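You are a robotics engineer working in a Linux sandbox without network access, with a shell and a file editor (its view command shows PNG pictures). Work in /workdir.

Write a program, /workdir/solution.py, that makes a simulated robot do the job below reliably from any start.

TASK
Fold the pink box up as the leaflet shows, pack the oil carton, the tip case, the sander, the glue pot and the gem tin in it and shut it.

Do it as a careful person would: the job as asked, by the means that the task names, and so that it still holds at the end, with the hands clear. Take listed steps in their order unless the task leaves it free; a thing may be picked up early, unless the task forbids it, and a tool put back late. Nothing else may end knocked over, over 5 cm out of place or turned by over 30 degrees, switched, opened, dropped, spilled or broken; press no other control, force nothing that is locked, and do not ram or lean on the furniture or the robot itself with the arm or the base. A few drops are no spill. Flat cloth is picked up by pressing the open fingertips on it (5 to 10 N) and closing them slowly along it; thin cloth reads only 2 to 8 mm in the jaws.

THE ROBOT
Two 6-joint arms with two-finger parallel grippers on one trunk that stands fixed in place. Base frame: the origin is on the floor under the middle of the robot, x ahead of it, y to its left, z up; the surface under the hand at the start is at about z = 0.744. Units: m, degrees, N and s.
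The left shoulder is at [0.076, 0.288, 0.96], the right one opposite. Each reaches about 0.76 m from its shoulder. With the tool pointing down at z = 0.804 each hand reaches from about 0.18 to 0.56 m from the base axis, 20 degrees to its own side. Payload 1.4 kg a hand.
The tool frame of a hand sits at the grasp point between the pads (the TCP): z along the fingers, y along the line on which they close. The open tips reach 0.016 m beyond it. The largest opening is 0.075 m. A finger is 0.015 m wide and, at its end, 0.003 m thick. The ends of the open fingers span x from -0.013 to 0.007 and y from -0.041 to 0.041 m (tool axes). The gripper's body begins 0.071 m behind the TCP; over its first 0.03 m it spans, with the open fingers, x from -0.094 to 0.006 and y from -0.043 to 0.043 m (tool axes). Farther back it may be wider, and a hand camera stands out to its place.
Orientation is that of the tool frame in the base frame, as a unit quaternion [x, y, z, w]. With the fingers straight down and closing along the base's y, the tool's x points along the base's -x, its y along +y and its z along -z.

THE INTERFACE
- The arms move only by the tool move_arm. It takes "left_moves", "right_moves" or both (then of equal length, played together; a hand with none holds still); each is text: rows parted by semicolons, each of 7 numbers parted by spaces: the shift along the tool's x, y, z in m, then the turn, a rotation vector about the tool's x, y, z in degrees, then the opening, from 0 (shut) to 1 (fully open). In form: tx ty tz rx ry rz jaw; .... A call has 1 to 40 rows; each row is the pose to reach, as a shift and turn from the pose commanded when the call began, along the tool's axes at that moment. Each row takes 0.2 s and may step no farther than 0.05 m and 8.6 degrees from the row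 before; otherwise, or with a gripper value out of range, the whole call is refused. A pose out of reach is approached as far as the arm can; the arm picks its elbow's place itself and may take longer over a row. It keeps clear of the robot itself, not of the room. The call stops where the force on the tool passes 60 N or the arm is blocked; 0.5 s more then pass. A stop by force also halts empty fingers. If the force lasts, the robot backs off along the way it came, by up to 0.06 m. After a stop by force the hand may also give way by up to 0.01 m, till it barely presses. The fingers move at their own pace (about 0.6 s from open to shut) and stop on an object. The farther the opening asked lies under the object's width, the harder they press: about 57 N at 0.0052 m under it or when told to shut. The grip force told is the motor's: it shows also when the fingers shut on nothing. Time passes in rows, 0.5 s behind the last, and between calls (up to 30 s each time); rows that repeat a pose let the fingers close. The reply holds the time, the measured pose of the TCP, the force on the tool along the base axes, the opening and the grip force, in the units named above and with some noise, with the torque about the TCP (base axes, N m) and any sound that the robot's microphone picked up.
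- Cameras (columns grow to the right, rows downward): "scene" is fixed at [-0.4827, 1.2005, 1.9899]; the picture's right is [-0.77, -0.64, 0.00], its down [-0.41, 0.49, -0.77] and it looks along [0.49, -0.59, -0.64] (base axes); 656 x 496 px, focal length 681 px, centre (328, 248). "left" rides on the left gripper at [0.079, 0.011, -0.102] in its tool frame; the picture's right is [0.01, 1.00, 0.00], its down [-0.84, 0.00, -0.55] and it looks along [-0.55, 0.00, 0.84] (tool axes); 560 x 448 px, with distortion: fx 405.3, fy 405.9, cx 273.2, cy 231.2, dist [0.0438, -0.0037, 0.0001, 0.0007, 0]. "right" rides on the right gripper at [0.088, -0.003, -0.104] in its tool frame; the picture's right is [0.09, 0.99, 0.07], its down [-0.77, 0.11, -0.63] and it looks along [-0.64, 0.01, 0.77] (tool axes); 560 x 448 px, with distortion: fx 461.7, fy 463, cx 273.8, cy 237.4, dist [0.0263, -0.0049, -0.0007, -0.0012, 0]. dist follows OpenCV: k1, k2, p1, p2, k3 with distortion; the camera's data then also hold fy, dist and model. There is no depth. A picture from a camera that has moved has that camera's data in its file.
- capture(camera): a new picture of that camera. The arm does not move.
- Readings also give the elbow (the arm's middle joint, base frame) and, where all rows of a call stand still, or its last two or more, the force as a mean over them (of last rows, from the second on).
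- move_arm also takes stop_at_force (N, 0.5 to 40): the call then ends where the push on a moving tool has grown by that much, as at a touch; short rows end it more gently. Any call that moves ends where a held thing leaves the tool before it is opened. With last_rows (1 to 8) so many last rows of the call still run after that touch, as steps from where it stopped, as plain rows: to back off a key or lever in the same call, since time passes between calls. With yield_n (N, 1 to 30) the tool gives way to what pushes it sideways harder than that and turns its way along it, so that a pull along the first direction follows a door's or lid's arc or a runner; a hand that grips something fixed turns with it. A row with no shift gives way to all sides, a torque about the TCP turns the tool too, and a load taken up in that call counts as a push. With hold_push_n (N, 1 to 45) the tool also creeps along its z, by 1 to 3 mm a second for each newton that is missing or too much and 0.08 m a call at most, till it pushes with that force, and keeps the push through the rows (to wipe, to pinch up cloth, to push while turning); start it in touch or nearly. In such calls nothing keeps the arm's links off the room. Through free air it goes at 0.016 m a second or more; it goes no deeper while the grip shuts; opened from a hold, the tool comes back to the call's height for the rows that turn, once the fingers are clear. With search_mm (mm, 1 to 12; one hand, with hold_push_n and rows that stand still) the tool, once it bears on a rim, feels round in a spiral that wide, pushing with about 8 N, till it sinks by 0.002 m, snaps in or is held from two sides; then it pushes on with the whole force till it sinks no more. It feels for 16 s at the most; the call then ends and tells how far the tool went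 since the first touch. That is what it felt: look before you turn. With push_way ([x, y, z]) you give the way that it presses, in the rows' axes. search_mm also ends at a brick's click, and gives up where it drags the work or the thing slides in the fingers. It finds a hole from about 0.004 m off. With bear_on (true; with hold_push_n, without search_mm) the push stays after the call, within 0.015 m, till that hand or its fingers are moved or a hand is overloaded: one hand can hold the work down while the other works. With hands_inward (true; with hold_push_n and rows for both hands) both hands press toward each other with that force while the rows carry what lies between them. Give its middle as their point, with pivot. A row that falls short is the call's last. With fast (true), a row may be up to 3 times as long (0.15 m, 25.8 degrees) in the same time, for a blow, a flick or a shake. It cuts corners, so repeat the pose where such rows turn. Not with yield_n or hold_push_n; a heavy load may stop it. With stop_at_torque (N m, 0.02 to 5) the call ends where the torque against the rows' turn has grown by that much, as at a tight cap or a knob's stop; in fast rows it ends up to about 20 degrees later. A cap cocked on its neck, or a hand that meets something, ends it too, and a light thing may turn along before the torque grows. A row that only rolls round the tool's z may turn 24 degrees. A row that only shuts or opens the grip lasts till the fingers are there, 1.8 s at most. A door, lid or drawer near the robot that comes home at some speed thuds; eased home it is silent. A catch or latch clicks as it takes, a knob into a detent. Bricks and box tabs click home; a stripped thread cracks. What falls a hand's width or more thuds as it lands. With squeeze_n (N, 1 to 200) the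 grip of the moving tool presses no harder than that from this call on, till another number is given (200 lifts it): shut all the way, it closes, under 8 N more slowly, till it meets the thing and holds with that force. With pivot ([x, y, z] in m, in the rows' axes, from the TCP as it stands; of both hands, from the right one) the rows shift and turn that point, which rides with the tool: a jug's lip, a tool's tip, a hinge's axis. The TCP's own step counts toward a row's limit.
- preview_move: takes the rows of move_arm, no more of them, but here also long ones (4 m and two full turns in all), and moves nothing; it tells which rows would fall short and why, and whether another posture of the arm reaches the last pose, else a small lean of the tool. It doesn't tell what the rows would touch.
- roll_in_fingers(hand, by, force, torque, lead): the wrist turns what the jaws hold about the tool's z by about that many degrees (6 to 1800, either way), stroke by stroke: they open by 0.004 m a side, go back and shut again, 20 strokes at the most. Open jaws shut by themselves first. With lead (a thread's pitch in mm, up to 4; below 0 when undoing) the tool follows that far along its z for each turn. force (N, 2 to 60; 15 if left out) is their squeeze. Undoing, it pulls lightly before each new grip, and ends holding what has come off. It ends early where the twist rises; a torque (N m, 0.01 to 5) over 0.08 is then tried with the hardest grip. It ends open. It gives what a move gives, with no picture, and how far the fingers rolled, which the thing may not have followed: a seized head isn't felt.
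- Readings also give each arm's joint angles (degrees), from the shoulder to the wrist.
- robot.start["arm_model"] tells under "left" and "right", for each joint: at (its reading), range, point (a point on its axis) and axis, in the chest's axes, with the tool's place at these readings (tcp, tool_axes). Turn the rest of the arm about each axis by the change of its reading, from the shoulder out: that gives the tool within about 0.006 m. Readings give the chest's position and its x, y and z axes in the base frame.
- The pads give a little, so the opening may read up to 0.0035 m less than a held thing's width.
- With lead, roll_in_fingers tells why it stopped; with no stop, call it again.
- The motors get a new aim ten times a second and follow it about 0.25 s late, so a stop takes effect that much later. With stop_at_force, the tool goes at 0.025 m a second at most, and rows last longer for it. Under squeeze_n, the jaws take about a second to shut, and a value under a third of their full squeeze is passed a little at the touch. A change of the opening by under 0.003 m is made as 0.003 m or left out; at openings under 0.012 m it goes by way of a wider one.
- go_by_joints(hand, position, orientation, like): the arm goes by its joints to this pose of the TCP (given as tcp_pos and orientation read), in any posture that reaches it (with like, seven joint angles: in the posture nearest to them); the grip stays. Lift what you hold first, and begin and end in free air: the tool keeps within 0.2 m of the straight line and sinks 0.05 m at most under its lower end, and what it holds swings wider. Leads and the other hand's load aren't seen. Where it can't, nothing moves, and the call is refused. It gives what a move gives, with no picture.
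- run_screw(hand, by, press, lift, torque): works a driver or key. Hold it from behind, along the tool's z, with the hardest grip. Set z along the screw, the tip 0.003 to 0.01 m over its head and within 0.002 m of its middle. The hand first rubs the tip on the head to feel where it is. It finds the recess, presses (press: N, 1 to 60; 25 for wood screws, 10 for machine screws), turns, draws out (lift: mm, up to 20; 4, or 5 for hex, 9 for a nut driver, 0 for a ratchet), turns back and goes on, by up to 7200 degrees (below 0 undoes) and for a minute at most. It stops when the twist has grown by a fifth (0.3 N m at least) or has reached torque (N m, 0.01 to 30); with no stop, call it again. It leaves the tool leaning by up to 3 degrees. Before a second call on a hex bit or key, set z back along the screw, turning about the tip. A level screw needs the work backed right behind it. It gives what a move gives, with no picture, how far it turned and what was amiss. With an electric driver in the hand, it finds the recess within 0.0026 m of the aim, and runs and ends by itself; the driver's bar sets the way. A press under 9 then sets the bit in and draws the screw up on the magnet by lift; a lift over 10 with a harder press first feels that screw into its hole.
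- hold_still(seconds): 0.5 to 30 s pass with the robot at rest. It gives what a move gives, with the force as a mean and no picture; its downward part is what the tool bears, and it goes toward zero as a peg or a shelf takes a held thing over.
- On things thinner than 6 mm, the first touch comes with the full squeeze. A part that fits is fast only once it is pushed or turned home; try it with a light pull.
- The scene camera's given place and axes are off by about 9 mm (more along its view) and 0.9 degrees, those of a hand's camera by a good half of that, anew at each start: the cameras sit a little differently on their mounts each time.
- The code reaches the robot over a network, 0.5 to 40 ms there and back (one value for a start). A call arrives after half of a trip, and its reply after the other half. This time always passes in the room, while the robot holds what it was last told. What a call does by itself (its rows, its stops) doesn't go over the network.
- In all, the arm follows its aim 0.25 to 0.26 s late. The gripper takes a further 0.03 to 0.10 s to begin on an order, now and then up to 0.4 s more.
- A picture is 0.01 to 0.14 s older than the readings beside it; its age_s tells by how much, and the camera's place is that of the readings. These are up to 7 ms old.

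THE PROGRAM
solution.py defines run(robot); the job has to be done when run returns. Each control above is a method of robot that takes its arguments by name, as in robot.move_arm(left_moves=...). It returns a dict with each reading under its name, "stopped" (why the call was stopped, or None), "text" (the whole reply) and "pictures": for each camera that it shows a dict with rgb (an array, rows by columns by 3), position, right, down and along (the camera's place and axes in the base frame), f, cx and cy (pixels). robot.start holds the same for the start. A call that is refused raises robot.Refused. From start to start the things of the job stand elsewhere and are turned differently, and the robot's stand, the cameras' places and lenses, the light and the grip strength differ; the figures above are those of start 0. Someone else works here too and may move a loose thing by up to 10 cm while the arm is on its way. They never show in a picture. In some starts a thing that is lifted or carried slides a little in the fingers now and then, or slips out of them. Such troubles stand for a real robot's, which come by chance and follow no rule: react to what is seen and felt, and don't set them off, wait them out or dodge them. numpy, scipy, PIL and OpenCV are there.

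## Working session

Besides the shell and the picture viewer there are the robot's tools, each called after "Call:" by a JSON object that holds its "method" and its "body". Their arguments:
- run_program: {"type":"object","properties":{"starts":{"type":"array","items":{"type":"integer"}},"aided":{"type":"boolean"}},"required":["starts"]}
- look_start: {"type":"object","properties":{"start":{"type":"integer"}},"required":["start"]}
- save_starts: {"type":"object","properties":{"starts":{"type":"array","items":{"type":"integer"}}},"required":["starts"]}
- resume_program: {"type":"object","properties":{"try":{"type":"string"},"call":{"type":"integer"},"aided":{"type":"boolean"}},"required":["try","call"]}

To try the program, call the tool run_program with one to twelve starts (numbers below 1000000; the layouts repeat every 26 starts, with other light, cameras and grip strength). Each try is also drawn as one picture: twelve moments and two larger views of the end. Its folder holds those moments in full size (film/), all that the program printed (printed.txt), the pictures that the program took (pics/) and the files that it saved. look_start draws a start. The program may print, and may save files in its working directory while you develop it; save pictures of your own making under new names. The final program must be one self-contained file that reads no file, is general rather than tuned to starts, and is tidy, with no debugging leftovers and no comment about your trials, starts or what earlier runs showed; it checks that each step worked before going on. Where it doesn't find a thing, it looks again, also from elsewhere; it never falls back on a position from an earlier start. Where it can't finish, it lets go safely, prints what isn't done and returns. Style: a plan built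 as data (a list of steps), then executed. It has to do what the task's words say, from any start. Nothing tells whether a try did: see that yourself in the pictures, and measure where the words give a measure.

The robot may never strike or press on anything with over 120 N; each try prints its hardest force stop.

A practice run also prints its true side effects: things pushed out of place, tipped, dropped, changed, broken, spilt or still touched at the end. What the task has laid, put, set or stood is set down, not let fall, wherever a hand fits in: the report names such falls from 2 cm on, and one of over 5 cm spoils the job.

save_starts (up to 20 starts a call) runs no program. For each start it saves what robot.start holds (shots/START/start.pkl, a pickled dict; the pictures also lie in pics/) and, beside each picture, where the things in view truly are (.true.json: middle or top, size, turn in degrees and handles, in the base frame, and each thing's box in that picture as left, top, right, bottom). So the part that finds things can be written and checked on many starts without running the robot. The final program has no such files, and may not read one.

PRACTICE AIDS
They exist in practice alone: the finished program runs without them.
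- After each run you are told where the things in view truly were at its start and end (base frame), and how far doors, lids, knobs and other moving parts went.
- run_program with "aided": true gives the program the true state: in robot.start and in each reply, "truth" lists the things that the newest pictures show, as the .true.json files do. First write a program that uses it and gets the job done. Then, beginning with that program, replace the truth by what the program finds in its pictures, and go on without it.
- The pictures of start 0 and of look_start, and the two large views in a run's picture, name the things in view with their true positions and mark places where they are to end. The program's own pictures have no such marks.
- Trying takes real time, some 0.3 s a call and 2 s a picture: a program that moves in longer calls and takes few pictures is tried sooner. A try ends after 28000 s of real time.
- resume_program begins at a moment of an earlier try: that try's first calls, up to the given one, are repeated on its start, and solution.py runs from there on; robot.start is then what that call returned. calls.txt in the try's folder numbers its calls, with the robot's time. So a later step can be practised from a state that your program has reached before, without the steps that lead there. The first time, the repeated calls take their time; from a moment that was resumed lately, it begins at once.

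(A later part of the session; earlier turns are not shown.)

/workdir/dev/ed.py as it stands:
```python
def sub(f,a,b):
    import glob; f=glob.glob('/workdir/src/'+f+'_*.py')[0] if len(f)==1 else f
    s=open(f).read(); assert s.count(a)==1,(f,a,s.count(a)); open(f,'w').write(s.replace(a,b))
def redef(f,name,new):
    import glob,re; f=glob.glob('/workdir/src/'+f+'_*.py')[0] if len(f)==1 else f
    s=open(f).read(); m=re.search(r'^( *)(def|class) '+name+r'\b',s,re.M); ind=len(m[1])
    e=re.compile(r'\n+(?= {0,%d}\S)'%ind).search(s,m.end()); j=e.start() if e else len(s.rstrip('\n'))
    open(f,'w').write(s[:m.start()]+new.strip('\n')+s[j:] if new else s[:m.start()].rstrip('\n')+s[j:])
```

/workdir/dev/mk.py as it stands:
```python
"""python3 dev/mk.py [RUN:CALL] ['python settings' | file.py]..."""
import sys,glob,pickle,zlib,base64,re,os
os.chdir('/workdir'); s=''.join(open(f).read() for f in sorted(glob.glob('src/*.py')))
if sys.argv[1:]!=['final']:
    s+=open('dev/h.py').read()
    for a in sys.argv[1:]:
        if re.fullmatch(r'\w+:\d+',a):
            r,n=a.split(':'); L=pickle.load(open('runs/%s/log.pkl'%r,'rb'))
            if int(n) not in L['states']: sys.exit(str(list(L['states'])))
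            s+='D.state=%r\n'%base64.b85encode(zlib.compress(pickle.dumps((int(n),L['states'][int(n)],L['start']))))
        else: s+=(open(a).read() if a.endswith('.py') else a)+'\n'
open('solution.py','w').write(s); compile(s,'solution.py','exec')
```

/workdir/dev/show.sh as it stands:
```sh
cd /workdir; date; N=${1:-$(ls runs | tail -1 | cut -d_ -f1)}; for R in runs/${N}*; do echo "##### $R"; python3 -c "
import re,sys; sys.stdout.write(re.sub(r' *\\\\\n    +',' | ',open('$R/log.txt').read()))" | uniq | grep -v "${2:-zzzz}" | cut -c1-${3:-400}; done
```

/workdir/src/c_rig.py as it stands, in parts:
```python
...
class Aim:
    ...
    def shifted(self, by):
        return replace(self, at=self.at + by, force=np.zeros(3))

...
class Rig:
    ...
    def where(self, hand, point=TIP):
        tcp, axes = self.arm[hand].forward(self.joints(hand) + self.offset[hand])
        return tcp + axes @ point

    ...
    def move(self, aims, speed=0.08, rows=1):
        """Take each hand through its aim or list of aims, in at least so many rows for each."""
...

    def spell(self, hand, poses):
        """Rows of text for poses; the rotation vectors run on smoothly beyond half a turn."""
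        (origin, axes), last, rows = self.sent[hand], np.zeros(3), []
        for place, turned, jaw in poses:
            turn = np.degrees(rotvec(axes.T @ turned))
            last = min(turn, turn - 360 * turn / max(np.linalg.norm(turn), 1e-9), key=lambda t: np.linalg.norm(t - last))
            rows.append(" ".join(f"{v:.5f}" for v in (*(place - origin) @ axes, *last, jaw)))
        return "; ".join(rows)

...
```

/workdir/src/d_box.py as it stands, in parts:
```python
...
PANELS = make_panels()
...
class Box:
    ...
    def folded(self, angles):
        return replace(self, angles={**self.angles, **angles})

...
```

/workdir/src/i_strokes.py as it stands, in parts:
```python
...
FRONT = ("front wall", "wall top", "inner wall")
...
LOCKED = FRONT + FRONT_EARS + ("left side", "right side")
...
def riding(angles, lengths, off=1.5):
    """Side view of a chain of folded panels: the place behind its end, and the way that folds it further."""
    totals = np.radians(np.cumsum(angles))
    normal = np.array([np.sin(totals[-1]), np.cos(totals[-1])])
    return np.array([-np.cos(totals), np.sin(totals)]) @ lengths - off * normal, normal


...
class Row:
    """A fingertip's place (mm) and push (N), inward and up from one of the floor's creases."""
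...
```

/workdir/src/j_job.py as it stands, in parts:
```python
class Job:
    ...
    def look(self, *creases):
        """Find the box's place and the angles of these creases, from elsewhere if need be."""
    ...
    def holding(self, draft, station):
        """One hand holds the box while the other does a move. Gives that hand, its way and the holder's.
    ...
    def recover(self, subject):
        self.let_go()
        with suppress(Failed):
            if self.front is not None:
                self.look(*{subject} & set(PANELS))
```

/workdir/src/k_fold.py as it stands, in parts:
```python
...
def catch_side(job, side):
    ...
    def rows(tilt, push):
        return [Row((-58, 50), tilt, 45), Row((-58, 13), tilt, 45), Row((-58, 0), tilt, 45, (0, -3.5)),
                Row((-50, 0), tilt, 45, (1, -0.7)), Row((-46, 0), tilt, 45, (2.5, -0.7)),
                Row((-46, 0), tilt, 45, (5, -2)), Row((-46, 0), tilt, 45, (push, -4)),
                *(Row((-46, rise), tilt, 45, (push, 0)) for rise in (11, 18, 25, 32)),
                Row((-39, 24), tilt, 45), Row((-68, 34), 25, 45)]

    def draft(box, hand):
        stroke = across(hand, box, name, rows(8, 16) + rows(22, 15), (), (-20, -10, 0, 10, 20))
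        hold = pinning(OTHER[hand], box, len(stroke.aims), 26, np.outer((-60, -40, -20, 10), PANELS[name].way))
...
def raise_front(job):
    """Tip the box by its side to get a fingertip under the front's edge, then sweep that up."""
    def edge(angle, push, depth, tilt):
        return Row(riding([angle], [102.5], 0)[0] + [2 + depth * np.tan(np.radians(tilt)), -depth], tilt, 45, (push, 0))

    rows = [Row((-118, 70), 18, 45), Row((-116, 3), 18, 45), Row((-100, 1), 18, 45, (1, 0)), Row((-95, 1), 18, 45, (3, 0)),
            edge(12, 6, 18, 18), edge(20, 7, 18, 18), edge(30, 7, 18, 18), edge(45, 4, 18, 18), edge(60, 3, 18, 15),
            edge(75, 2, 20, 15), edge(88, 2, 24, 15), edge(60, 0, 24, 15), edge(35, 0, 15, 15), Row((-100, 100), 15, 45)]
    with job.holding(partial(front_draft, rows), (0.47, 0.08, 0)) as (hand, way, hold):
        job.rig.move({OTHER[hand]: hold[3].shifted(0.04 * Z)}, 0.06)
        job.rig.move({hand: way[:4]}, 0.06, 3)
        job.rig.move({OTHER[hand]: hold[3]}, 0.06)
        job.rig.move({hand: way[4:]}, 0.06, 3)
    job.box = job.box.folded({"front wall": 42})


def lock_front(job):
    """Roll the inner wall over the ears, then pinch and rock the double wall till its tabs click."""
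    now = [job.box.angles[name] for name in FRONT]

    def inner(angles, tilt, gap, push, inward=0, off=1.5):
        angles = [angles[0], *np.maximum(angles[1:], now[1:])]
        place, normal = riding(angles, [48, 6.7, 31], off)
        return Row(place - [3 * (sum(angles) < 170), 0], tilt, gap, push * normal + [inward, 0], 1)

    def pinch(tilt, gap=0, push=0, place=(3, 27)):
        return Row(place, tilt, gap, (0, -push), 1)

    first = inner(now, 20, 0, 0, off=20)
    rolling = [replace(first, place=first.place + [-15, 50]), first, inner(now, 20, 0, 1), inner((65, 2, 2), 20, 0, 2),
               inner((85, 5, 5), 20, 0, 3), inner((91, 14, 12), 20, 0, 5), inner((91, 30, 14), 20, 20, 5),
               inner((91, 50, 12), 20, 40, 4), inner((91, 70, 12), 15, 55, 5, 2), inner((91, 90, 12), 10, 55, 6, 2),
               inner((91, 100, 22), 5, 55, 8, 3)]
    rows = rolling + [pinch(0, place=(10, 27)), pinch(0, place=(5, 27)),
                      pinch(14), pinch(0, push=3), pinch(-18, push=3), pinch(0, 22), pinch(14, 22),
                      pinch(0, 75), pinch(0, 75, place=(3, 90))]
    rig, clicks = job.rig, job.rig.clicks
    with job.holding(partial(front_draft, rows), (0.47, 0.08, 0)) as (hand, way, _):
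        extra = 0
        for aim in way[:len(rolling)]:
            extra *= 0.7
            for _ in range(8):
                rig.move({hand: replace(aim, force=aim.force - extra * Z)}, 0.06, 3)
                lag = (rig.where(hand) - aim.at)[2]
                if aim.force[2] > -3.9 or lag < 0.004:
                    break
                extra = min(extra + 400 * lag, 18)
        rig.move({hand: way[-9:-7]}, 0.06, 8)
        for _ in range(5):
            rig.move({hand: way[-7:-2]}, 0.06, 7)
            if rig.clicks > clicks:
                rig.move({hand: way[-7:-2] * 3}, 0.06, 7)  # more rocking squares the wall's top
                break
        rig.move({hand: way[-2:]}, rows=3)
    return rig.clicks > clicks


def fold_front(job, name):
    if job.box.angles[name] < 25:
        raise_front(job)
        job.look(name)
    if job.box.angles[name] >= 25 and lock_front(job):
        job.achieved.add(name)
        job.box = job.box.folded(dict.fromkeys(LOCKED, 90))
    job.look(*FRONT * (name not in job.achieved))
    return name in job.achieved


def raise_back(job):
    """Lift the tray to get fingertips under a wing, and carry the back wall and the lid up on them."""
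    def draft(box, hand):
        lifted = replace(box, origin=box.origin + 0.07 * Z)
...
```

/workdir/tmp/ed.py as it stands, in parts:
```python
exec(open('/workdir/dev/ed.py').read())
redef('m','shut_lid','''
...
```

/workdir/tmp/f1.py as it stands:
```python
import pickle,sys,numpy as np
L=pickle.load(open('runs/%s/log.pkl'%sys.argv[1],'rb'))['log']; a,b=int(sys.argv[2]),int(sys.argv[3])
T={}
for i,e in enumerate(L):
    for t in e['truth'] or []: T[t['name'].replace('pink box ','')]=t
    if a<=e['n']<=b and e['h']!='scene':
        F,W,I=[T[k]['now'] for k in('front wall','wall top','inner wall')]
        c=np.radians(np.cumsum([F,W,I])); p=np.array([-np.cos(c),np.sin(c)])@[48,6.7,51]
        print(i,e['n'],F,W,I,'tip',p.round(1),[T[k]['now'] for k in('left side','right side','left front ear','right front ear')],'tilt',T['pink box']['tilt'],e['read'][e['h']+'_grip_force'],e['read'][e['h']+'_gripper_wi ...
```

```bash
cd /workdir && cat > tmp/e1.py <<'E'
exec(open('/workdir/dev/ed.py').read())
sub('c','''    def spell(self''','''    def insist(self, hand, aims):
        """Go through these aims, pushing harder or softer till the hand truly gets to each."""
        extra, most = np.zeros(3), np.array([4, 4, 18])
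        for aim in aims:
            extra *= 0.7
            for _ in range(8):
                self.move({hand: replace(aim, force=aim.force + extra)}, 0.06, 3)
                miss = aim.at - self.where(hand, aim.point)
                if abs(miss).max() < 0.004:
                    break
                extra = np.clip(extra + miss * [200, 200, 400], -most, most)

    def spell(self''')
redef('k','lock_front','''
def lock_front(job):
    """Roll the inner wall over the ears, then pinch and rock the double wall till its tabs click."""
    now = [job.box.angles[name] for name in FRONT]

    def inner(angles, tilt, gap, push, off=1.5):
        angles = [max(angles[0], now[0]), *max(angles[1:], now[1:], key=sum)]
        place, normal = riding(angles, [48, 6.7, 31], off)
        return Row(place - [3 * (sum(angles) < 170), 0], tilt, gap, push * normal, 1)

    def pinch(tilt, gap=0, place=(3, 27), push=0):
        return Row(place, tilt, gap, (0, -push), 1)

    first = inner(now, 20, 0, 0, off=20)
    rolling = [replace(first, place=first.place + [-15, 50]), first, inner(now, 20, 0, 1), inner((65, 2, 2), 20, 0, 1.5),
               inner((85, 5, 5), 20, 0, 2.5), inner((91, 14, 12), 20, 0, 4), inner((91, 30, 14), 20, 35, 4),
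               inner((91, 50, 12), 20, 65, 4), inner((91, 70, 12), 15, 65, 5), inner((91, 90, 12), 10, 43, 6),
               inner((91, 100, 22), 5, 40, 8)]
    locking = [pinch(-15, 38, (27, 17)), pinch(-15, 0, (1, 16)), pinch(-3, 0, (3, 16)), pinch(-18, 0, (0, 16), 3)]
    squaring = [pinch(0, 22, (14, 27)), pinch(14, 22, (16, 28)), pinch(14), pinch(0, push=3), pinch(-18, push=3)]
    rows = [*rolling, pinch(0, 0, (8, 27)), *locking, *squaring, pinch(0, 75, (30, 27)), pinch(0, 75, (30, 90))]
    rig, clicks = job.rig, job.rig.clicks
    with job.holding(partial(front_draft, rows), (0.47, 0.08, 0)) as (hand, way, _):
        rig.insist(hand, way[:11])
        rig.move({hand: way[11]}, 0.06, 8)
        for _ in range(4):
            rig.move({hand: way[12:16]}, 0.06, 7)
            if rig.clicks > clicks:
                rig.move({hand: way[16:21] * 3}, 0.06, 7)
                break
        rig.move({hand: way[21:]}, rows=3)
    return rig.clicks > clicks
''')
redef('k','fold_front','''
def fold_front(job, name):
    def raised():
        return sum(job.box.angles[crease] for crease in FRONT) > 25

    if not raised():
        raise_front(job)
        job.look(*FRONT)
    if raised() and lock_front(job):
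        job.achieved.add(name)
        job.box = job.box.folded(dict.fromkeys(LOCKED, 90))
    job.look(*FRONT * (name not in job.achieved))
    return name in job.achieved
''')
sub('j','self.look(*{subject} & set(PANELS))','self.look(*FRONT if subject in FRONT else {subject} & set(PANELS))')
sub('k','''tilt, 45, (push, 0))

    rows = [Row((-118, 70), 18, 45), Row((-116, 3), 18, 45), Row((-100, 1), 18, 45, (1, 0)), Row((-95, 1), 18, 45, (3, 0)),
            edge(12, 6, 18, 18), edge(20, 7, 18, 18), edge(30, 7, 18, 18), edge(45, 4, 18, 18), edge(60, 3, 18, 15),
            edge(75, 2, 20, 15), edge(88, 2, 24, 15), edge(60, 0, 24, 15), edge(35, 0, 15, 15), Row((-100, 100), 15, 45)]''','''tilt, 70, (push, 0))

    rows = [Row((-118, 70), 18, 70), Row((-116, 3), 18, 70), Row((-100, 1), 18, 70, (1, 0)), Row((-95, 1), 18, 70, (3, 0)),
            edge(14, 4, 20, 18), edge(20, 4.5, 20, 18), edge(30, 4.5, 20, 18), edge(45, 3.5, 20, 18), edge(60, 3, 20, 15),
            edge(75, 2, 20, 15), edge(88, 2, 24, 15), edge(60, 0, 24, 15), edge(35, 0, 15, 15), Row((-100, 100), 15, 70)]''')
sub('k','hold[3].shifted(0.04 * Z)','hold[3].shifted(0.05 * Z)')
E
python3 tmp/e1.py; python3 dev/mk.py 097_start32:268 'D.verbose=("front",); D.snap=("scene","hand"); D.tries=1; D.stop="back wall"'
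```

```text
(no output)
```

Call:
{"method": "resume_program", "body": {"try": "097_start32", "call": 268, "aided": true}}

```text
start 32: the program ran to its end; ended at 463 s after 155 calls; force stops 0; side effects: none; picture: runs/101_start32/film.png
truly, at the start (base frame, m): pink box middle [0.398, 0.118, 0.749], turned -105.0 degrees; oil carton middle [0.387, -0.199, 0.767], turned -55.0 degrees; pink box inside top [0.4, 0.118, 0.751], turned -105.0 degrees; tip case middle [0.44, -0.146, 0.766], turned -24.0 degrees; sander middle [0.358, -0.243, 0.767], turned -49.0 degrees; glue pot middle [0.333, -0.284, 0.766], turned 0.0 degrees; kit goods board middle [0.363, -0.219, 0.753], turned -51.0 degrees; pink box right front ear middle [0.267, 0.029, 0.749], turned to -0.0 degrees (shut 90.0, open 0.0); pink box right side middle [0.366, 0.002, 0.749], turned to 0.0 degrees (shut 90.0, open 0.0); pink box front wall middle [0.301, 0.145, 0.749], turned to -0.0 degrees (shut 90.0, open 0.0); pink box wall top middle [0.275, 0.152, 0.749], turned to -0.0 degrees (shut 90.0, open 0.0); pink box inner wall middle [0.249, 0.16, 0.749], turned to 0.0 degrees (shut 90.0, open 0.0); pink box right back ear middle [0.463, -0.025, 0.749], turned to 0.0 degrees (shut 90.0, open 0.0); pink box back wall middle [0.495, 0.091, 0.749], turned to -0.0 degrees (shut 90.0, open 0.0); pink t-shirt middle [0.634, -0.318, 0.792], its own corners (two of the hem, then the upper outer ends) [[0.54, -0.319, 0.751], [0.645, -0.3, 0.75], [0.544, -0.441, 0.76], [0.569, -0.253, 0.749]], the middle of its top edge [0.741, -0.357, 0.753], 12% lying open; pink box left front ear middle [0.332, 0.262, 0.749], turned to -0.0 degrees (shut 90.0, open 0.0)
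truly, at the end (base frame, m): pink box middle [0.422, 0.059, 0.75], turned -81.0 degrees; oil carton middle [0.387, -0.199, 0.767], turned -55.0 degrees; pink box inside top [0.423, 0.059, 0.751], turned -81.0 degrees; tip case middle [0.44, -0.146, 0.766], turned -24.0 degrees; sander middle [0.358, -0.243, 0.767], turned -49.0 degrees; glue pot middle [0.333, -0.284, 0.766], turned 0.0 degrees; pink box right side middle [0.437, -0.037, 0.774], turned to 89.6 degrees (shut 90.0, open 0.0); pink box wall top middle [0.349, 0.047, 0.797], turned to 92.2 degrees (shut 90.0, open 0.0); pink box left side middle [0.407, 0.154, 0.774], turned to 90.0 degrees (shut 90.0, open 0.0); pink box right front ear middle [0.36, -0.02, 0.774], turned to 89.6 degrees (shut 90.0, open 0.0); pink box right back ear middle [0.504, 0.001, 0.774], turned to 92.3 degrees (shut 90.0, open 0.0); pink box left back ear middle [0.482, 0.138, 0.773], turned to 93.3 degrees (shut 90.0, open 0.0); pink box inner wall middle [0.353, 0.048, 0.774], turned to 87.0 degrees (shut 90.0, open 0.0); pink box front wall middle [0.346, 0.046, 0.774], turned to 89.4 degrees (shut 90.0, open 0.0); pink box back wall middle [0.521, 0.074, 0.75], turned to -0.0 degrees (shut 90.0, open 0.0); kit goods board middle [0.363, -0.219, 0.753], turned -51.0 degrees
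truly, parts that move: pink box right front ear turns from 90 (shut) to 0 (open) degrees: -0 at the start, -0 to 108.5 on the way, 89.6 at the end; pink box right side turns from 90 (shut) to 0 (open) degrees: 0 at the start, 0 to 90.6 on the way, 89.6 at the end; pink box front wall turns from 90 (shut) to 0 (open) degrees: -0 at the start, -0 to 91.3 on the way, 89.4 at the end; pink box wall top turns from 90 (shut) to 0 (open) degrees: -0 at the start, -0 to 97.8 on the way, 92.2 at the end; pink box inner wall turns from 90 (shut) to 0 (open) degrees: 0 at the start, 0 to 120 on the way, 87 at the end; pink box right back ear turns from 90 (shut) to 0 (open) degrees: 0 at the start, 0 to 92.4 on the way, 92.3 at the end; pink box back wall turns from 90 (shut) to 0 (open) degrees: -0 at the start, -0.1 to 1.3 on the way, -0 at the end; pink box left front ear turns from 90 (shut) to 0 (open) degrees: -0 at the start, -0 to 98.6 on the way, 89.6 at the end
```

```bash
cd /workdir && bash dev/show.sh | sed -n '3,4p;9,48p;$p'
```

```text
== front wall #268 t381 cpu0
 > front #268
  glance v9 0.73 (427,54,9) d 4,-3,-1,-0.3 LS=84/83 RS=85/90 LFE=91/92 RFE=90/92 LBE=93/93 RBE=95/92 FW=39/38
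    286 l -174,20,88 e-1,-0,0 g0.0 LS=83
    289 l -159,20,38 e-2,1,-2 g0.0 
    292 l -147,20,53 e2,-2,3 g0.0 FW=48
    295 l -115,20,78 e4,-2,4 g0.0 FW=68 WT=3 IW=3
    298 l -115,20,78 e-1,1,1 g0.0 FW=66
    301 l -82,20,86 e-3,4,-5 g0.0 FW=84
    304 l -82,20,86 e2,1,-2 g0.0 FW=88
    307 l -64,20,83 e-1,0,1 g0.0 RFE=98 FW=91 WT=14 IW=11
    310 l -71,20,71 e3,0,2 g34.8 LFE=99 RFE=108 WT=33
    313 l -77,20,57 e7,-0,4 g65.3 WT=50
    316 l -77,20,57 e5,-1,3 g65.3 RFE=101
    319 l -77,20,57 e3,1,-1 g65.5 RFE=95 WT=56
    322 l -70,20,47 e-2,3,-4 g65.5 LS=88 RFE=92 WT=81
    325 l -70,20,47 e-1,2,-4 g65.3 
    328 l -70,20,47 e-2,0,-3 g65.3 
    331 l -60,20,39 e-8,-0,1 g43.5 LS=91 LFE=92 FW=85 WT=92 IW=22
    334 l -60,20,39 e-3,1,-1 g43.5 RFE=95 FW=90
    337 l -62,20,29 e-12,2,-4 g40.6 RFE=91 WT=98 IW=45
    340 l -62,20,29 e-5,0,-2 g40.6 IW=40
    343 l -62,20,29 e-0,-0,-2 g40.6 IW=36
    346 l -69,20,27 e1,0,-0 g18.0 IW=64
    349 l -68,20,22 e5,-2,4 g38.0 WT=92 IW=55
    352 l -76,20,16 e3,-3,11 g13.0 WT=69 IW=111
    355 l -73,20,16 e2,-3,11 g8.4 WT=59 IW=120
  !! 356 heard: click, click
    358 l -76,20,16 e5,-2,10 g14.2 WT=82 IW=99
    361 l -73,20,27 e0,1,0 g22.6 WT=75 IW=104
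    364 l -71,20,25 e-0,0,1 g22.6 
    367 l -73,20,27 e2,0,1 g14.2 
    370 l -73,20,27 e-1,-0,-1 g8.7 WT=90 IW=90
    373 l -73,20,27 e3,5,-1 g13.9 WT=94 IW=87
    376 l -73,20,27 e-0,-1,1 g22.6 WT=86 IW=93
    379 l -71,20,25 e-1,0,0 g22.6 
    382 l -73,20,27 e2,-1,-0 g13.9 
    385 l -73,20,27 e-1,0,-1 g8.7 WT=95 IW=85
    388 l -73,20,27 e3,5,-1 g13.6 
    391 l -73,20,27 e0,-0,1 g22.0 WT=83 IW=96
    394 l -71,20,25 e-0,0,1 g22.0 
    397 l -73,20,27 e3,-1,1 g14.2 
== end #423 t463 cpu3
```

```bash
cd /workdir && python3 dev/mk.py 099_start28:311 'D.verbose=("front",); D.brief=True; D.snap=("scene","hand"); D.tries=2; D.stop="back wall"'
```

```text
(no output)
```

Call:
{"method": "resume_program", "body": {"try": "099_start28", "call": 311, "aided": true}}

```text
start 28: the program ran to its end; ended at 656 s after 389 calls; force stops 0; side effects: none; picture: runs/102_start28/film.png
truly, at the start (base frame, m): pink box middle [0.451, 0.2, 0.741], turned -82.0 degrees; oil carton middle [0.339, -0.073, 0.757], turned -93.0 degrees; pink box inside top [0.452, 0.2, 0.742], turned -82.0 degrees; tip case middle [0.419, -0.074, 0.756], turned -98.0 degrees; sander middle [0.466, -0.109, 0.757], turned 50.0 degrees; glue pot middle [0.517, -0.117, 0.757], turned -18.0 degrees; gem tin middle [0.552, -0.155, 0.757], turned -85.0 degrees; pink box inner wall middle [0.297, 0.179, 0.741], turned to -0.0 degrees (shut 90.0, open 0.0); pink box wall top middle [0.324, 0.183, 0.741], turned to -0.0 degrees (shut 90.0, open 0.0); pink box right front ear middle [0.365, 0.067, 0.741], turned to -0.0 degrees (shut 90.0, open 0.0); pink box front wall middle [0.351, 0.187, 0.741], turned to -0.0 degrees (shut 90.0, open 0.0); pink box right side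 middle [0.467, 0.08, 0.741], turned to 0.0 degrees (shut 90.0, open 0.0); pink box left front ear middle [0.333, 0.306, 0.741], turned to -0.0 degrees (shut 90.0, open 0.0); pink box left side middle [0.435, 0.32, 0.741], turned to 0.0 degrees (shut 90.0, open 0.0); kit goods board middle [0.461, -0.094, 0.744], turned 76.0 degrees; pink box right back ear middle [0.566, 0.094, 0.741], turned to 0.0 degrees (shut 90.0, open 0.0)
truly, at the end (base frame, m): pink box middle [0.464, 0.121, 0.741], turned -89.0 degrees; oil carton middle [0.339, -0.073, 0.757], turned -93.0 degrees; pink box inside top [0.465, 0.121, 0.742], turned -89.0 degrees; tip case middle [0.419, -0.074, 0.756], turned -98.0 degrees; sander middle [0.466, -0.109, 0.757], turned 50.0 degrees; glue pot middle [0.517, -0.117, 0.757], turned -18.0 degrees; pink box inner wall middle [0.335, 0.119, 0.779], turned to 56.5 degrees (shut 90.0, open 0.0); pink box right front ear middle [0.389, 0.051, 0.767], turned to 86.1 degrees (shut 90.0, open 0.0); pink box left front ear middle [0.389, 0.191, 0.769], turned to 88.9 degrees (shut 90.0, open 0.0); pink box wall top middle [0.337, 0.119, 0.753], turned to 21.7 degrees (shut 90.0, open 0.0); pink box right side middle [0.465, 0.023, 0.765], turned to 85.3 degrees (shut 90.0, open 0.0); pink box front wall middle [0.363, 0.12, 0.746], turned to 12.8 degrees (shut 90.0, open 0.0); pink box left side middle [0.462, 0.221, 0.765], turned to 81.5 degrees (shut 90.0, open 0.0); kit goods board middle [0.461, -0.094, 0.744], turned 76.0 degrees; pink box right back ear middle [0.537, 0.051, 0.767], turned to 91.7 degrees (shut 90.0, open 0.0); pink box left back ear middle [0.535, 0.195, 0.768], turned to 91.8 degrees (shut 90.0, open 0.0)
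truly, parts that move: pink box inner wall turns from 90 (shut) to 0 (open) degrees: -0 at the start, -0 to 120.8 on the way, 56.5 at the end; pink box wall top turns from 90 (shut) to 0 (open) degrees: -0 at the start, -0 to 89.7 on the way, 21.7 at the end; pink box right front ear turns from 90 (shut) to 0 (open) degrees: -0 at the start, -0 to 114.9 on the way, 86.1 at the end; pink box front wall turns from 90 (shut) to 0 (open) degrees: -0 at the start, -0.1 to 90.6 on the way, 12.8 at the end; pink box right side turns from 90 (shut) to 0 (open) degrees: 0 at the start, 0 to 92.2 on the way, 85.3 at the end; pink box left front ear turns from 90 (shut) to 0 (open) degrees: -0 at the start, -0 to 99.3 on the way, 88.9 at the end; pink box left side turns from 90 (shut) to 0 (open) degrees: 0 at the start, 0 to 91.9 on the way, 81.5 at the end; pink box right back ear turns from 90 (shut) to 0 (open) degrees: 0 at the start, 0 to 91.9 on the way, 91.7 at the end
```

```bash
cd /workdir && bash dev/show.sh "" zzz 2500
```

```text
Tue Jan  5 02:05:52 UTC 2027
##### runs/102_start28
== front wall #311 t445 cpu0
 > front #311
  .stand right 0.7,0.3 rej0 1s
     -1,2,-2 LS=82 RS=85 LFE=97 RFE=92 LBE=92 RBE=92 FW=22 WT=34 | -1,0,-2 | 1,1,-6 LS=89 \
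  glance v9 0.71 (460,115,1) d -5,0,-0,-0.3 LS=90/89 RS=87/85 LFE=97/97 RFE=92/92 LBE=94/92 RBE=92/92 FW=42/22 WT=0/33
     1,1,1 | -0,-2,-2 | 2,0,1 FW=30 | -0,-1,-1 FW=44 WT=42 | 3,-1,-1 FW=63 WT=53 IW=5 | 8,-2,-2 FW=79 | 6,-1,-1 | 4,0,-1 | 4,0,0 WT=61 | 6,-0,2 FW=84 WT=67 IW=8 | 2,0,-3 FW=80 WT=77 | -0,-1,-3 RS=89 WT=89 | -3,1,4 RFE=102 FW=85 WT=86 IW=20 | -4,0,3 | -3,-1,3 RS=91 | -5,-0,8 RFE=98 WT=74 IW=46 | -6,-0,5 LFE=94 WT=69 IW=56 | -7,-2,1 RFE=94 WT=65 IW=69 | -14,-13,-26 LFE=90 RFE=90 FW=89 WT=90 IW=72 | -13,-8,-22 IW=69 | 1,4,-6 FW=86 WT=74 IW=66 | 2,4,-3 | 2,4,-4 LS=92 | -3,-1,-4 FW=90 WT=69 IW=111 | 4,-0,3 RS=88 IW=82 | 2,1,10 WT=66 IW=114 | 1,0,11 LS=89 WT=59 IW=120 | 6,-2,9 WT=75 IW=106 | 1,-1,0 | 4,-1,5 WT=69 IW=111 | 2,-0,5 WT=59 IW=120 | 7,-3,5 WT=73 IW=108 | 2,-1,-1 | 5,0,5 WT=69 IW=111 | 3,1,6 WT=59 IW=121 | 8,-2,5 WT=72 IW=108 | 1,-2,-2 WT=70 | 6,-1,6 WT=66 IW=114 | 3,-0,6 WT=59 IW=121 | 8,-2,6 WT=72 IW=108 | 2,1,1 | 1,-1,-1 | -1,1,-1 LS=81 FW=52 WT=46 IW=66 | -0,1,1 | 0,1,0  \
  look v102 0.87 (457,117,1) d -7,0,-0,0.0 LS=81/81 RS=85/85 LFE=95/90 RFE=91/87 FW=50/52 WT=87/46 IW=18/66
 > front #466
  .stand right 0.7,0.2 rej0 0s
     -3,1,-2 RFE=87 | -3,0,-2 | -1,1,-6 LS=90 \
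  glance v111 0.81 (459,120,1) d -6,1,-0,0.2 LS=87/90
     -1,-2,-4 | -0,-1,-3 | 1,-3,2 FW=57 | -1,-3,1 RS=92 FW=74 WT=50 | -14,-3,8 FW=78 | -6,-3,6 RFE=115 FW=83 | 8,-4,-0 RS=88 RFE=103 FW=57 | -0,-10,-17 RFE=96 FW=49 IW=72 | 6,18,4 | -3,-3,-13 RFE=91 FW=44 | 13,11,14 | -10,-12,-16 RFE=87 FW=38 | -5,5,-0 FW=41 | 4,-1,1 | 7,-2,3 RS=85 FW=23 IW=75 | -4,-2,-2 FW=10 | -3,-2,-2 | 11,-0,9 FW=-0 WT=44 | 4,-1,7 WT=34 IW=79 | -1,-1,6 WT=28 | -2,-1,5 WT=24 IW=84 | -3,-2,4 WT=21 | -25,-4,-20 WT=7 IW=59 | 0,1,-9 FW=3 WT=22 | 14,9,7 FW=13 | -2,-2,-6 FW=5 | -2,-1,-6 | 8,9,8 FW=13 | -4,-4,-3 FW=6 | -2,-3,-3 | -15,-14,-18 FW=13 | 28,31,38 | -26,-29,-30 FW=-0 | 17,19,17 FW=13 | -19,-22,-25 FW=4 | 33,35,46 FW=13 | -27,-25,-32 FW=-0 | 2,5,-3 FW=13 | -27,-8,-14 FW=10 | 4,22,17 FW=13 | -15,-21,-19 FW=6 | 11,22,22 FW=13 | -23,-21,-22 FW=0 | 11,23,24 FW=13 | -23,-23,-23 FW=0 | 10,22,19 FW=13 | -1,-0,-1 | -1,-2,-2 | 0,-1,-2 | 0,-1,0 | -1,-5,-8 | 0,0,0 | 2,-2,-1 | 1,-1,-1 | 0,-5,-8 | 1,-1,-1 | 3,-1,2 | 1,-2,0 | -1,-4,-7 | -1,-1,-3 | 1,-2,-1 | 1,-2,-1 | 0,-6,-8 | 2,-1,2 FW=10 IW=54 | -0,-2,-1 FW=13 | -4,1,-1 LS=82 | -2,1,-1 | -0,1,1  \
  look v250 0.87 (457,121,1) d -7,0,-0,-0.1 LS=83/82 LFE=89/89 RFE=86/86 FW=4/13 WT=56/22 IW=30/56
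GAVE UP front wall
     -1,1,-1 | -1,1,-1  \
== end #700 t656 cpu9
```

```bash
cd /workdir && cat > tmp/e1.py <<'E'
exec(open('/workdir/dev/ed.py').read())
redef('c','insist','''
    def insist(self, hand, aims):
        """Go through these aims, correcting for each miss and bearing down harder where the hand is held up."""
        shift, weight = np.zeros(3), 0
        for aim in aims:
            shift, weight = 0.7 * shift, 0.7 * weight
            for _ in range(8):
                self.move({hand: replace(aim, at=aim.at + shift, force=aim.force - weight * Z)}, 0.06, 3)
                miss = aim.at - self.where(hand, aim.point)
                if abs(miss).max() < 0.004:
                    break
                shift, weight = np.clip(shift + 0.7 * miss, -0.012, 0.012), np.clip(weight - 200 * miss[2], 0, 18)
''')
sub('k','locking = [pinch(-15, 38, (27, 17)), pinch(-15, 0, (1, 16)), pinch(-3, 0, (3, 16)), pinch(-18, 0, (0, 16), 3)]',
 'locking = [pinch(-6, 34, (27, 17)), pinch(-6, 0, (3, 17)), pinch(2, 0, (3, 19)), pinch(-20, 0, (0, 19), 3)]')
sub('k','''        for _ in range(4):
            rig.move({hand: way[12:16]}, 0.06, 7)
            if rig.clicks > clicks:
                rig.move({hand: way[16:21] * 3}, 0.06, 7)''','''        for _ in range(4):
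            rig.move({hand: way[12:21]}, 0.06, 7)
            if rig.clicks > clicks:
                rig.move({hand: way[16:21] * 2}, 0.06, 7)''')
E
python3 tmp/e1.py; python3 dev/mk.py 102_start28:466 'D.verbose=("front",); D.brief=True; D.snap=("scene","hand"); D.tries=1; D.stop="back wall"'
```

```text
(no output)
```

Call:
{"method": "resume_program", "body": {"try": "102_start28", "call": 466, "aided": true}}

```text
start 28: the program ran to its end; ended at 696 s after 300 calls; force stops 0; side effects: none; picture: runs/103_start28/film.png
truly, at the start (base frame, m): pink box middle [0.451, 0.2, 0.741], turned -82.0 degrees; oil carton middle [0.339, -0.073, 0.757], turned -93.0 degrees; pink box inside top [0.452, 0.2, 0.742], turned -82.0 degrees; tip case middle [0.419, -0.074, 0.756], turned -98.0 degrees; sander middle [0.466, -0.109, 0.757], turned 50.0 degrees; glue pot middle [0.517, -0.117, 0.757], turned -18.0 degrees; gem tin middle [0.552, -0.155, 0.757], turned -85.0 degrees; pink box inner wall middle [0.297, 0.179, 0.741], turned to -0.0 degrees (shut 90.0, open 0.0); pink box wall top middle [0.324, 0.183, 0.741], turned to -0.0 degrees (shut 90.0, open 0.0); pink box right front ear middle [0.365, 0.067, 0.741], turned to -0.0 degrees (shut 90.0, open 0.0); pink box front wall middle [0.351, 0.187, 0.741], turned to -0.0 degrees (shut 90.0, open 0.0); pink box right side middle [0.467, 0.08, 0.741], turned to 0.0 degrees (shut 90.0, open 0.0); pink box left front ear middle [0.333, 0.306, 0.741], turned to -0.0 degrees (shut 90.0, open 0.0); pink box left side middle [0.435, 0.32, 0.741], turned to 0.0 degrees (shut 90.0, open 0.0); kit goods board middle [0.461, -0.094, 0.744], turned 76.0 degrees; pink box right back ear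 middle [0.566, 0.094, 0.741], turned to 0.0 degrees (shut 90.0, open 0.0)
truly, at the end (base frame, m): pink box middle [0.466, 0.121, 0.741], turned -89.0 degrees; oil carton middle [0.339, -0.073, 0.757], turned -93.0 degrees; pink box inside top [0.468, 0.121, 0.742], turned -89.0 degrees; tip case middle [0.419, -0.074, 0.756], turned -98.0 degrees; sander middle [0.466, -0.109, 0.757], turned 50.0 degrees; glue pot middle [0.517, -0.117, 0.757], turned -18.0 degrees; pink box inner wall middle [0.346, 0.119, 0.779], turned to 56.7 degrees (shut 90.0, open 0.0); pink box right front ear middle [0.391, 0.05, 0.767], turned to 83.2 degrees (shut 90.0, open 0.0); pink box left front ear middle [0.391, 0.191, 0.769], turned to 87.5 degrees (shut 90.0, open 0.0); pink box wall top middle [0.341, 0.119, 0.754], turned to 39.6 degrees (shut 90.0, open 0.0); pink box right side middle [0.468, 0.023, 0.765], turned to 85.3 degrees (shut 90.0, open 0.0); pink box front wall middle [0.366, 0.12, 0.746], turned to 12.9 degrees (shut 90.0, open 0.0); pink box left side middle [0.465, 0.221, 0.765], turned to 81.5 degrees (shut 90.0, open 0.0); kit goods board middle [0.461, -0.094, 0.744], turned 76.0 degrees; pink box right back ear middle [0.54, 0.051, 0.767], turned to 91.7 degrees (shut 90.0, open 0.0); pink box left back ear middle [0.538, 0.195, 0.768], turned to 91.8 degrees (shut 90.0, open 0.0)
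truly, parts that move: pink box inner wall turns from 90 (shut) to 0 (open) degrees: -0 at the start, -0 to 120.8 on the way, 56.7 at the end; pink box wall top turns from 90 (shut) to 0 (open) degrees: -0 at the start, -0 to 89.7 on the way, 39.6 at the end; pink box right front ear turns from 90 (shut) to 0 (open) degrees: -0 at the start, -0 to 115.6 on the way, 83.2 at the end; pink box front wall turns from 90 (shut) to 0 (open) degrees: -0 at the start, -0 to 90.6 on the way, 12.9 at the end; pink box right side turns from 90 (shut) to 0 (open) degrees: 0 at the start, 0 to 92.2 on the way, 85.3 at the end; pink box left front ear turns from 90 (shut) to 0 (open) degrees: -0 at the start, -0 to 99.3 on the way, 87.5 at the end; pink box left side turns from 90 (shut) to 0 (open) degrees: 0 at the start, 0 to 91.9 on the way, 81.5 at the end; pink box right back ear turns from 90 (shut) to 0 (open) degrees: 0 at the start, 0 to 91.9 on the way, 91.7 at the end
```

```bash
cd /workdir && bash dev/show.sh "" zzz 2500
```

```text
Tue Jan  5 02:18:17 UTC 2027
##### runs/103_start28
== front wall #466 t532 cpu1
 > front #466
  .stand right 0.6,0.2 rej0 1s
     -2,-0,-1 LS=81 RS=85 LFE=90 RFE=87 LBE=92 RBE=92 FW=52 WT=46 IW=66 | -4,-1,-2 | -2,0,-6 LS=89 \
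  glance v9 0.83 (459,120,1) d -6,1,-0,0.4 LS=87/89 RS=85/85 LFE=95/90 RFE=91/87 LBE=92/92 RBE=93/92 FW=48/52 WT=86/46 IW=19/65
     0,-2,-2 | -0,-1,-2 | 2,-3,1 FW=58 | -1,-3,2 RS=92 FW=73 WT=49 | -13,-3,8 FW=78 | -16,-4,11 RFE=115 FW=84 | -15,-4,13 | -16,-3,13 | -18,-3,17 FW=88 WT=46 | -4,-4,-6 RFE=103 FW=67 IW=76 | -7,-6,-14 RFE=87 FW=54 | -15,-15,-24 RS=88 FW=44 | -20,-18,-28 | -20,-18,-28 | -20,-18,-28 | -14,-14,-19 RS=85 RFE=83 FW=5 WT=49 | -17,-17,-24 | -17,-16,-24 | -17,-16,-24 | -17,-16,-24 | -17,-16,-24 | -17,-16,-24 | -17,-16,-24 | -5,-9,-6 FW=0 WT=36 IW=66 | -21,-10,-21 WT=27 IW=46 | -24,-13,-27 WT=30 | -25,-16,-27 | -25,-16,-27 | -25,-16,-27 | -25,-16,-27 | -25,-16,-27 | -25,-16,-27 | -29,-13,-31 FW=3 WT=37 IW=54 | -32,-18,-35 | -32,-18,-34 | -32,-18,-34 | -32,-18,-34 | -32,-18,-34 | -32,-18,-34 | -32,-18,-34 | -36,-18,-29 | -41,-20,-34 | -41,-20,-33 | -41,-20,-33 | -41,-20,-33 | -41,-20,-33 | -41,-20,-33 | -41,-20,-33 | -2,-1,-1 FW=13 | -0,-1,-2 | 1,-0,-1 | -0,-1,-1 | -1,-6,-10 | 0,-0,-1 | 2,-1,1 | 1,-1,-1 | -8,-12,-16 | -2,-8,-15 | 0,-1,-1 | 1,-1,-2 | 0,-1,-1 | -1,-6,-10 | -0,-2,-1 | 1,-1,0 | 0,-2,-1 | -8,-12,-15 | -3,-9,-16 | -1,-1,-2 | 0,-2,-2 | -0,-1,-1 | -1,-6,-10 | 1,-1,-1 | 2,-1,0 | 0,-1,-1 | -8,-12,-15 | -2,-9,-15 | -0,-0,-1 | 1,-2,-2 | 2,-2,-1 | -1,-7,-10 | -0,-0,-1 | 2,-1,1 | 1,-2,-1 | -7,-12,-16 | -3,-8,-14 | 5,-1,3 FW=6 WT=34 IW=50 | 2,-2,-1 FW=13 WT=40 IW=57 | -2,1,-1 LS=82 | -0,1,-1 | -0,1,1  \
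  look v192 0.88 (459,121,1) d -7,-0,-0,-0.0 LS=83/82 LFE=88/88 RFE=84/83 FW=8/13 WT=64/40 IW=35/57
GAVE UP front wall
     -1,1,0 | -1,1,0  \
== end #766 t696 cpu6
```

```bash
cd /workdir && cat > tmp/e1.py <<'E'
exec(open('/workdir/dev/ed.py').read())
s=open('/workdir/src/k_fold.py').read()
a=s.index('    now = [job.box.angles[name] for name in FRONT]'); b=s.index('    locking = [')
s=s[:a]+'''    raised, bent = job.box.angles["front wall"], job.box.angles["wall top"] + job.box.angles["inner wall"]

    def inner(wall, bend, push, off=1.5):
        """The inner finger rides on the inner wall; as that comes level, the outer one drops behind the front wall."""
        wall, bend, push = max(wall, raised), max(bend, bent), push if bend > bent - 15 else min(push, 2)
        place, normal = riding([wall, 0.8 * bend, 0.2 * bend], [48, 6.7, 31], off)
        gap = np.interp(bend, (26, 62, 82, 102, 122), (0, 65, 65, 43, 40)) * (1 + (91 - wall) / 100)
        tilt = np.interp(bend, (62, 122), (20, 5)) + 0.7 * (91 - wall)
        level = wall + bend > 165
        return Row(place - [3 * (not level), 0], min(tilt, 20), min(gap, 75), push * normal + [2.5 * level, 0], 1)

    def pinch(tilt, gap=0, place=(3, 27), push=0):
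        return Row(place, tilt, gap, (0, -push), 1)

    first = inner(0, 0, 0, off=20)
    rolling = [replace(first, place=first.place + [-15, 50]), first, inner(0, 0, 1), inner(65, 4, 1.5), inner(85, 10, 2.5),
               inner(91, 26, 4), inner(91, 44, 4), inner(91, 62, 4), inner(91, 82, 5), inner(91, 102, 6), inner(91, 122, 8)]
'''+s[b:]
open('/workdir/src/k_fold.py','w').write(s)
E
python3 tmp/e1.py; python3 dev/mk.py 102_start28:466 'D.verbose=("front",); D.brief=True; D.snap=("scene",); D.tries=1; D.stop="back wall"'
```

```text
(no output)
```

Call:
{"method": "resume_program", "body": {"try": "102_start28", "call": 466, "aided": true}}

```text
start 28: the program ran to its end; ended at 673 s after 169 calls; force stops 0; side effects: none; picture: runs/104_start28/film.png
truly, at the start (base frame, m): pink box middle [0.451, 0.2, 0.741], turned -82.0 degrees; oil carton middle [0.339, -0.073, 0.757], turned -93.0 degrees; pink box inside top [0.452, 0.2, 0.742], turned -82.0 degrees; tip case middle [0.419, -0.074, 0.756], turned -98.0 degrees; sander middle [0.466, -0.109, 0.757], turned 50.0 degrees; glue pot middle [0.517, -0.117, 0.757], turned -18.0 degrees; gem tin middle [0.552, -0.155, 0.757], turned -85.0 degrees; pink box inner wall middle [0.297, 0.179, 0.741], turned to -0.0 degrees (shut 90.0, open 0.0); pink box wall top middle [0.324, 0.183, 0.741], turned to -0.0 degrees (shut 90.0, open 0.0); pink box right front ear middle [0.365, 0.067, 0.741], turned to -0.0 degrees (shut 90.0, open 0.0); pink box front wall middle [0.351, 0.187, 0.741], turned to -0.0 degrees (shut 90.0, open 0.0); pink box right side middle [0.467, 0.08, 0.741], turned to 0.0 degrees (shut 90.0, open 0.0); pink box left front ear middle [0.333, 0.306,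 0.741], turned to -0.0 degrees (shut 90.0, open 0.0); pink box left side middle [0.435, 0.32, 0.741], turned to 0.0 degrees (shut 90.0, open 0.0); kit goods board middle [0.461, -0.094, 0.744], turned 76.0 degrees; pink box right back ear middle [0.566, 0.094, 0.741], turned to 0.0 degrees (shut 90.0, open 0.0)
truly, at the end (base frame, m): pink box middle [0.467, 0.122, 0.741], turned -89.0 degrees; oil carton middle [0.339, -0.073, 0.757], turned -93.0 degrees; pink box inside top [0.469, 0.122, 0.742], turned -89.0 degrees; tip case middle [0.419, -0.074, 0.756], turned -98.0 degrees; sander middle [0.466, -0.109, 0.757], turned 50.0 degrees; glue pot middle [0.517, -0.117, 0.757], turned -18.0 degrees; pink box inner wall middle [0.382, 0.12, 0.795], turned to 73.9 degrees (shut 90.0, open 0.0); pink box wall top middle [0.361, 0.119, 0.782], turned to 31.1 degrees (shut 90.0, open 0.0); pink box right front ear middle [0.395, 0.051, 0.767], turned to 88.4 degrees (shut 90.0, open 0.0); pink box left front ear middle [0.392, 0.191, 0.769], turned to 89.6 degrees (shut 90.0, open 0.0); pink box front wall middle [0.376, 0.12, 0.76], turned to 52.4 degrees (shut 90.0, open 0.0); pink box right side middle [0.469, 0.023, 0.765], turned to 85.3 degrees (shut 90.0, open 0.0); pink box left side middle [0.465, 0.222, 0.765], turned to 81.4 degrees (shut 90.0, open 0.0); kit goods board middle [0.461, -0.094, 0.744], turned 76.0 degrees; pink box right back ear middle [0.541, 0.052, 0.767], turned to 91.7 degrees (shut 90.0, open 0.0); pink box left back ear middle [0.538, 0.197, 0.769], turned to 91.8 degrees (shut 90.0, open 0.0)
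truly, parts that move: pink box inner wall turns from 90 (shut) to 0 (open) degrees: -0 at the start, -0 to 122.5 on the way, 73.9 at the end; pink box wall top turns from 90 (shut) to 0 (open) degrees: -0 at the start, -0 to 67.6 on the way, 31.1 at the end; pink box right front ear turns from 90 (shut) to 0 (open) degrees: -0 at the start, -0 to 88.4 on the way, 88.4 at the end; pink box front wall turns from 90 (shut) to 0 (open) degrees: -0 at the start, -0 to 91 on the way, 52.4 at the end; pink box right side turns from 90 (shut) to 0 (open) degrees: 0 at the start, 0 to 92.2 on the way, 85.3 at the end; pink box left front ear turns from 90 (shut) to 0 (open) degrees: -0 at the start, -0 to 89.6 on the way, 89.6 at the end; pink box left side turns from 90 (shut) to 0 (open) degrees: 0 at the start, 0 to 91.2 on the way, 81.4 at the end; pink box right back ear turns from 90 (shut) to 0 (open) degrees: 0 at the start, 0 to 91.7 on the way, 91.7 at the end
```

```bash
cd /workdir && bash dev/show.sh "" zzz 1500
```

```text
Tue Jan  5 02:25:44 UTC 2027
##### runs/104_start28
== front wall #466 t532 cpu0
 > front #466
  .stand right 0.6,0.2 rej0 1s
     -3,1,-1 LS=81 RS=85 LFE=90 RFE=87 LBE=92 FW=52 WT=46 IW=66 | -4,-1,-4 | -2,1,-7 LS=90 RBE=92 \
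  glance v6 0.81 (459,120,1) d -6,1,-0,0.3 LS=87/90 RS=85/85 LFE=95/90 RFE=91/87 LBE=91/92 RBE=93/92 FW=49/52 WT=86/46 IW=20/65
     0,-1,-3 | -0,-2,-3 | 2,-2,0 FW=59 WT=49 | 10,-4,1 FW=65 | 16,-5,3 | 19,-5,4 | 18,-6,4 | 18,-7,4 RS=88 | 18,-7,4 | 19,-8,4 | 18,-8,4 | 6,-8,7 RS=92 FW=72 WT=45 IW=74 | 3,-7,7 FW=78 WT=30 IW=88 | 1,-8,10 | -0,-10,12 | -0,-8,11 | -1,-10,14 | -1,-12,15 FW=81 | -1,-9,13 | -1,-10,14 | -0,-8,12 | -0,-10,13 | -1,-8,10 | -0,-5,14 FW=85 WT=23 IW=94 | -1,-5,20 | -1,-5,20 | -1,-6,19 | -2,-8,17 | -2,-8,17 FW=88 | -3,-10,14 | 12,-1,12 FW=91 WT=3 IW=118 | 11,-3,18 WT=12 IW=112 | 14,-0,21 WT=9 IW=118 | 9,-1,21 IW=122 | 14,-2,19 WT=22 | 6,1,4 FW=88 WT=47 IW=109 | 3,1,6 | 3,1,3 IW=122 | 2,1,2 WT=58 | 4,-1,2 WT=68 IW=112 | 4,2,5 RS=88 WT=51 IW=100 | 2,2,6 WT=57 IW=122 | 3,3,4 | 8,-0,5 WT=63 IW=117 | 8,3,1 WT=51 IW=107 | 5,1,4 IW=104 | 4,2,2 IW=118 | 2,2,0 WT=60 | 5,-0,1 WT=66 IW=114 | 5,3,5 WT=51 IW=100 | 4,2,7 WT=57 IW=122 | 4,2,5 | 8,-0,5 WT=63 IW=117 | 9,3,1 WT=52 IW=105 | 5,2,4 | 5,2,1 IW=118 | 3,2,-1 WT=60 | 6,-0,-0 WT=66 IW=114 | 6,3,5 WT=51 IW=99 | 5,2,7 WT=57 IW=122 | 5,3,5 | 9,0,4 WT=63 IW=117 | 9,3,1 WT=52 IW=106 | 6,2,4 | 6,2,1 IW=118 | 3,2,-0 WT=60 | 7,-1,0 WT=65 IW=114 | 6,-1,1 FW=53 WT=31 IW=75 | 3,-2,-1 | -2,1,-3 LS=81 | -0,1,-1 | 0,1,2  \
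  look v81 0.86 (460,122,1) d -7,-0,-0,0.5 LS=82/81 LFE=92/90 WT=83/31 IW=13/74
GAVE UP front wall
     -1,0,0 | -1,0,0  \
== end #635 t673 cpu5
```

```bash
cd /workdir && sed -i "s/ and e\['h'\]!='scene'/ and (e['h']!='scene' or len(sys.argv)>4)/; s/e\['read'\]\[e\['h'\]+'_grip_force'\],e\['read'\]\[e\['h'\]+'_gripper_width'\]/[(e['read'][h+'_gripper_width'],round(float(np.degrees(np.arcsin(R.from_quat(e['read'][h+'_orientation']).as_matrix()[0,2]))))) for h in('left','right')]/; s/^import pickle/from scipy.spatial.transform import Rotation as R\nimport pickle/" tmp/f1.py; python3 tmp/f1.py 104_start28 565 586 1; python3 tmp/f1.py 101_start32 349 373
```

```text
49 566 90.6 62.9 116.8 tip [ 6.2 -0. ] [90.9, 88.1, 89.6, 86.8] tilt 1 [(0.002, -8), (0.0143, -17)]
50 568 88.7 51.2 107.0 tip [24.   5.4] [90.4, 87.7, 89.6, 86.8] tilt 0 [(0.002, -8), (0.0231, -1)]
51 570 88.2 49.6 104.0 tip [27.6  7.5] [90.3, 87.7, 89.6, 86.8] tilt 0 [(0.002, -8), (0.0221, 10)]
52 572 89.8 50.3 118.0 tip [15.5  2.4] [90.3, 87.8, 89.6, 86.8] tilt 0 [(0.002, -8), (0.0143, 10)]
53 574 90.5 59.7 119.8 tip [6.2 0.3] [90.4, 87.9, 89.6, 86.8] tilt 0 [(0.002, -8), (0.0082, -3)]
54 576 90.6 65.8 114.1 tip [ 6.2 -0.3] [90.7, 88.3, 89.6, 86.8] tilt 1 [(0.002, -8), (0.0133, -16)]
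55 578 87.8 51.2 99.9 tip [29.6  8.7] [90.5, 87.7, 89.6, 86.8] tilt 0 [(0.002, -8), (0.0337, -7)]
56 580 90.6 57.2 122.0 tip [6.4 0.6] [90.4, 87.6, 89.6, 86.8] tilt 0 [(0.002, -8), (0.0095, -8)]
57 582 90.6 57.3 121.8 tip [6.4 0.6] [90.4, 87.7, 89.6, 86.8] tilt 0 [(0.002, -8), (0.0085, -1)]
58 584 90.6 62.8 116.9 tip [ 6.2 -0. ] [90.8, 88.0, 89.6, 86.8] tilt 1 [(0.002, -8), (0.0143, -17)]
59 586 88.5 51.7 105.3 tip [25.   5.9] [90.4, 87.7, 89.6, 86.8] tilt 0 [(0.002, -8), (0.0224, -1)]
52 349 88.2 92.0 54.9 tip [34.4  6.1] [89.3, 90.0, 89.5, 89.5] tilt 0 [(0.038, -9), (0.002, -1)]
54 352 90.5 68.9 111.1 tip [ 6.2 -0.6] [89.9, 90.0, 90.0, 90.0] tilt 0 [(0.013, -10), (0.002, -1)]
56 355 90.6 59.4 120.0 tip [6.3 0.3] [89.8, 89.9, 90.0, 90.0] tilt 0 [(0.0084, 0), (0.002, -1)]
58 358 90.6 81.7 98.9 tip [ 6.1 -2.1] [90.1, 90.1, 90.0, 90.0] tilt 0 [(0.0142, -12), (0.002, -1)]
60 361 89.6 74.7 104.2 tip [ 7.4 -1.2] [90.0, 90.1, 89.6, 89.6] tilt 0 [(0.0226, 3), (0.002, -1)]
62 364 89.6 74.7 104.2 tip [ 7.4 -1.2] [90.0, 90.1, 89.6, 89.6] tilt 0 [(0.0226, 15), (0.002, -1)]
64 367 89.6 74.7 104.1 tip [ 7.5 -1.2] [90.0, 90.0, 89.6, 89.6] tilt 0 [(0.0142, 15), (0.002, -1)]
66 370 90.1 90.3 90.3 tip [ 6.2 -3. ] [90.0, 89.9, 89.7, 89.7] tilt 0 [(0.0087, 2), (0.002, -1)]
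68 373 90.6 93.9 86.7 tip [ 6.1 -3.5] [90.1, 90.0, 90.0, 90.0] tilt 0 [(0.0139, -12), (0.002, -1)]
```

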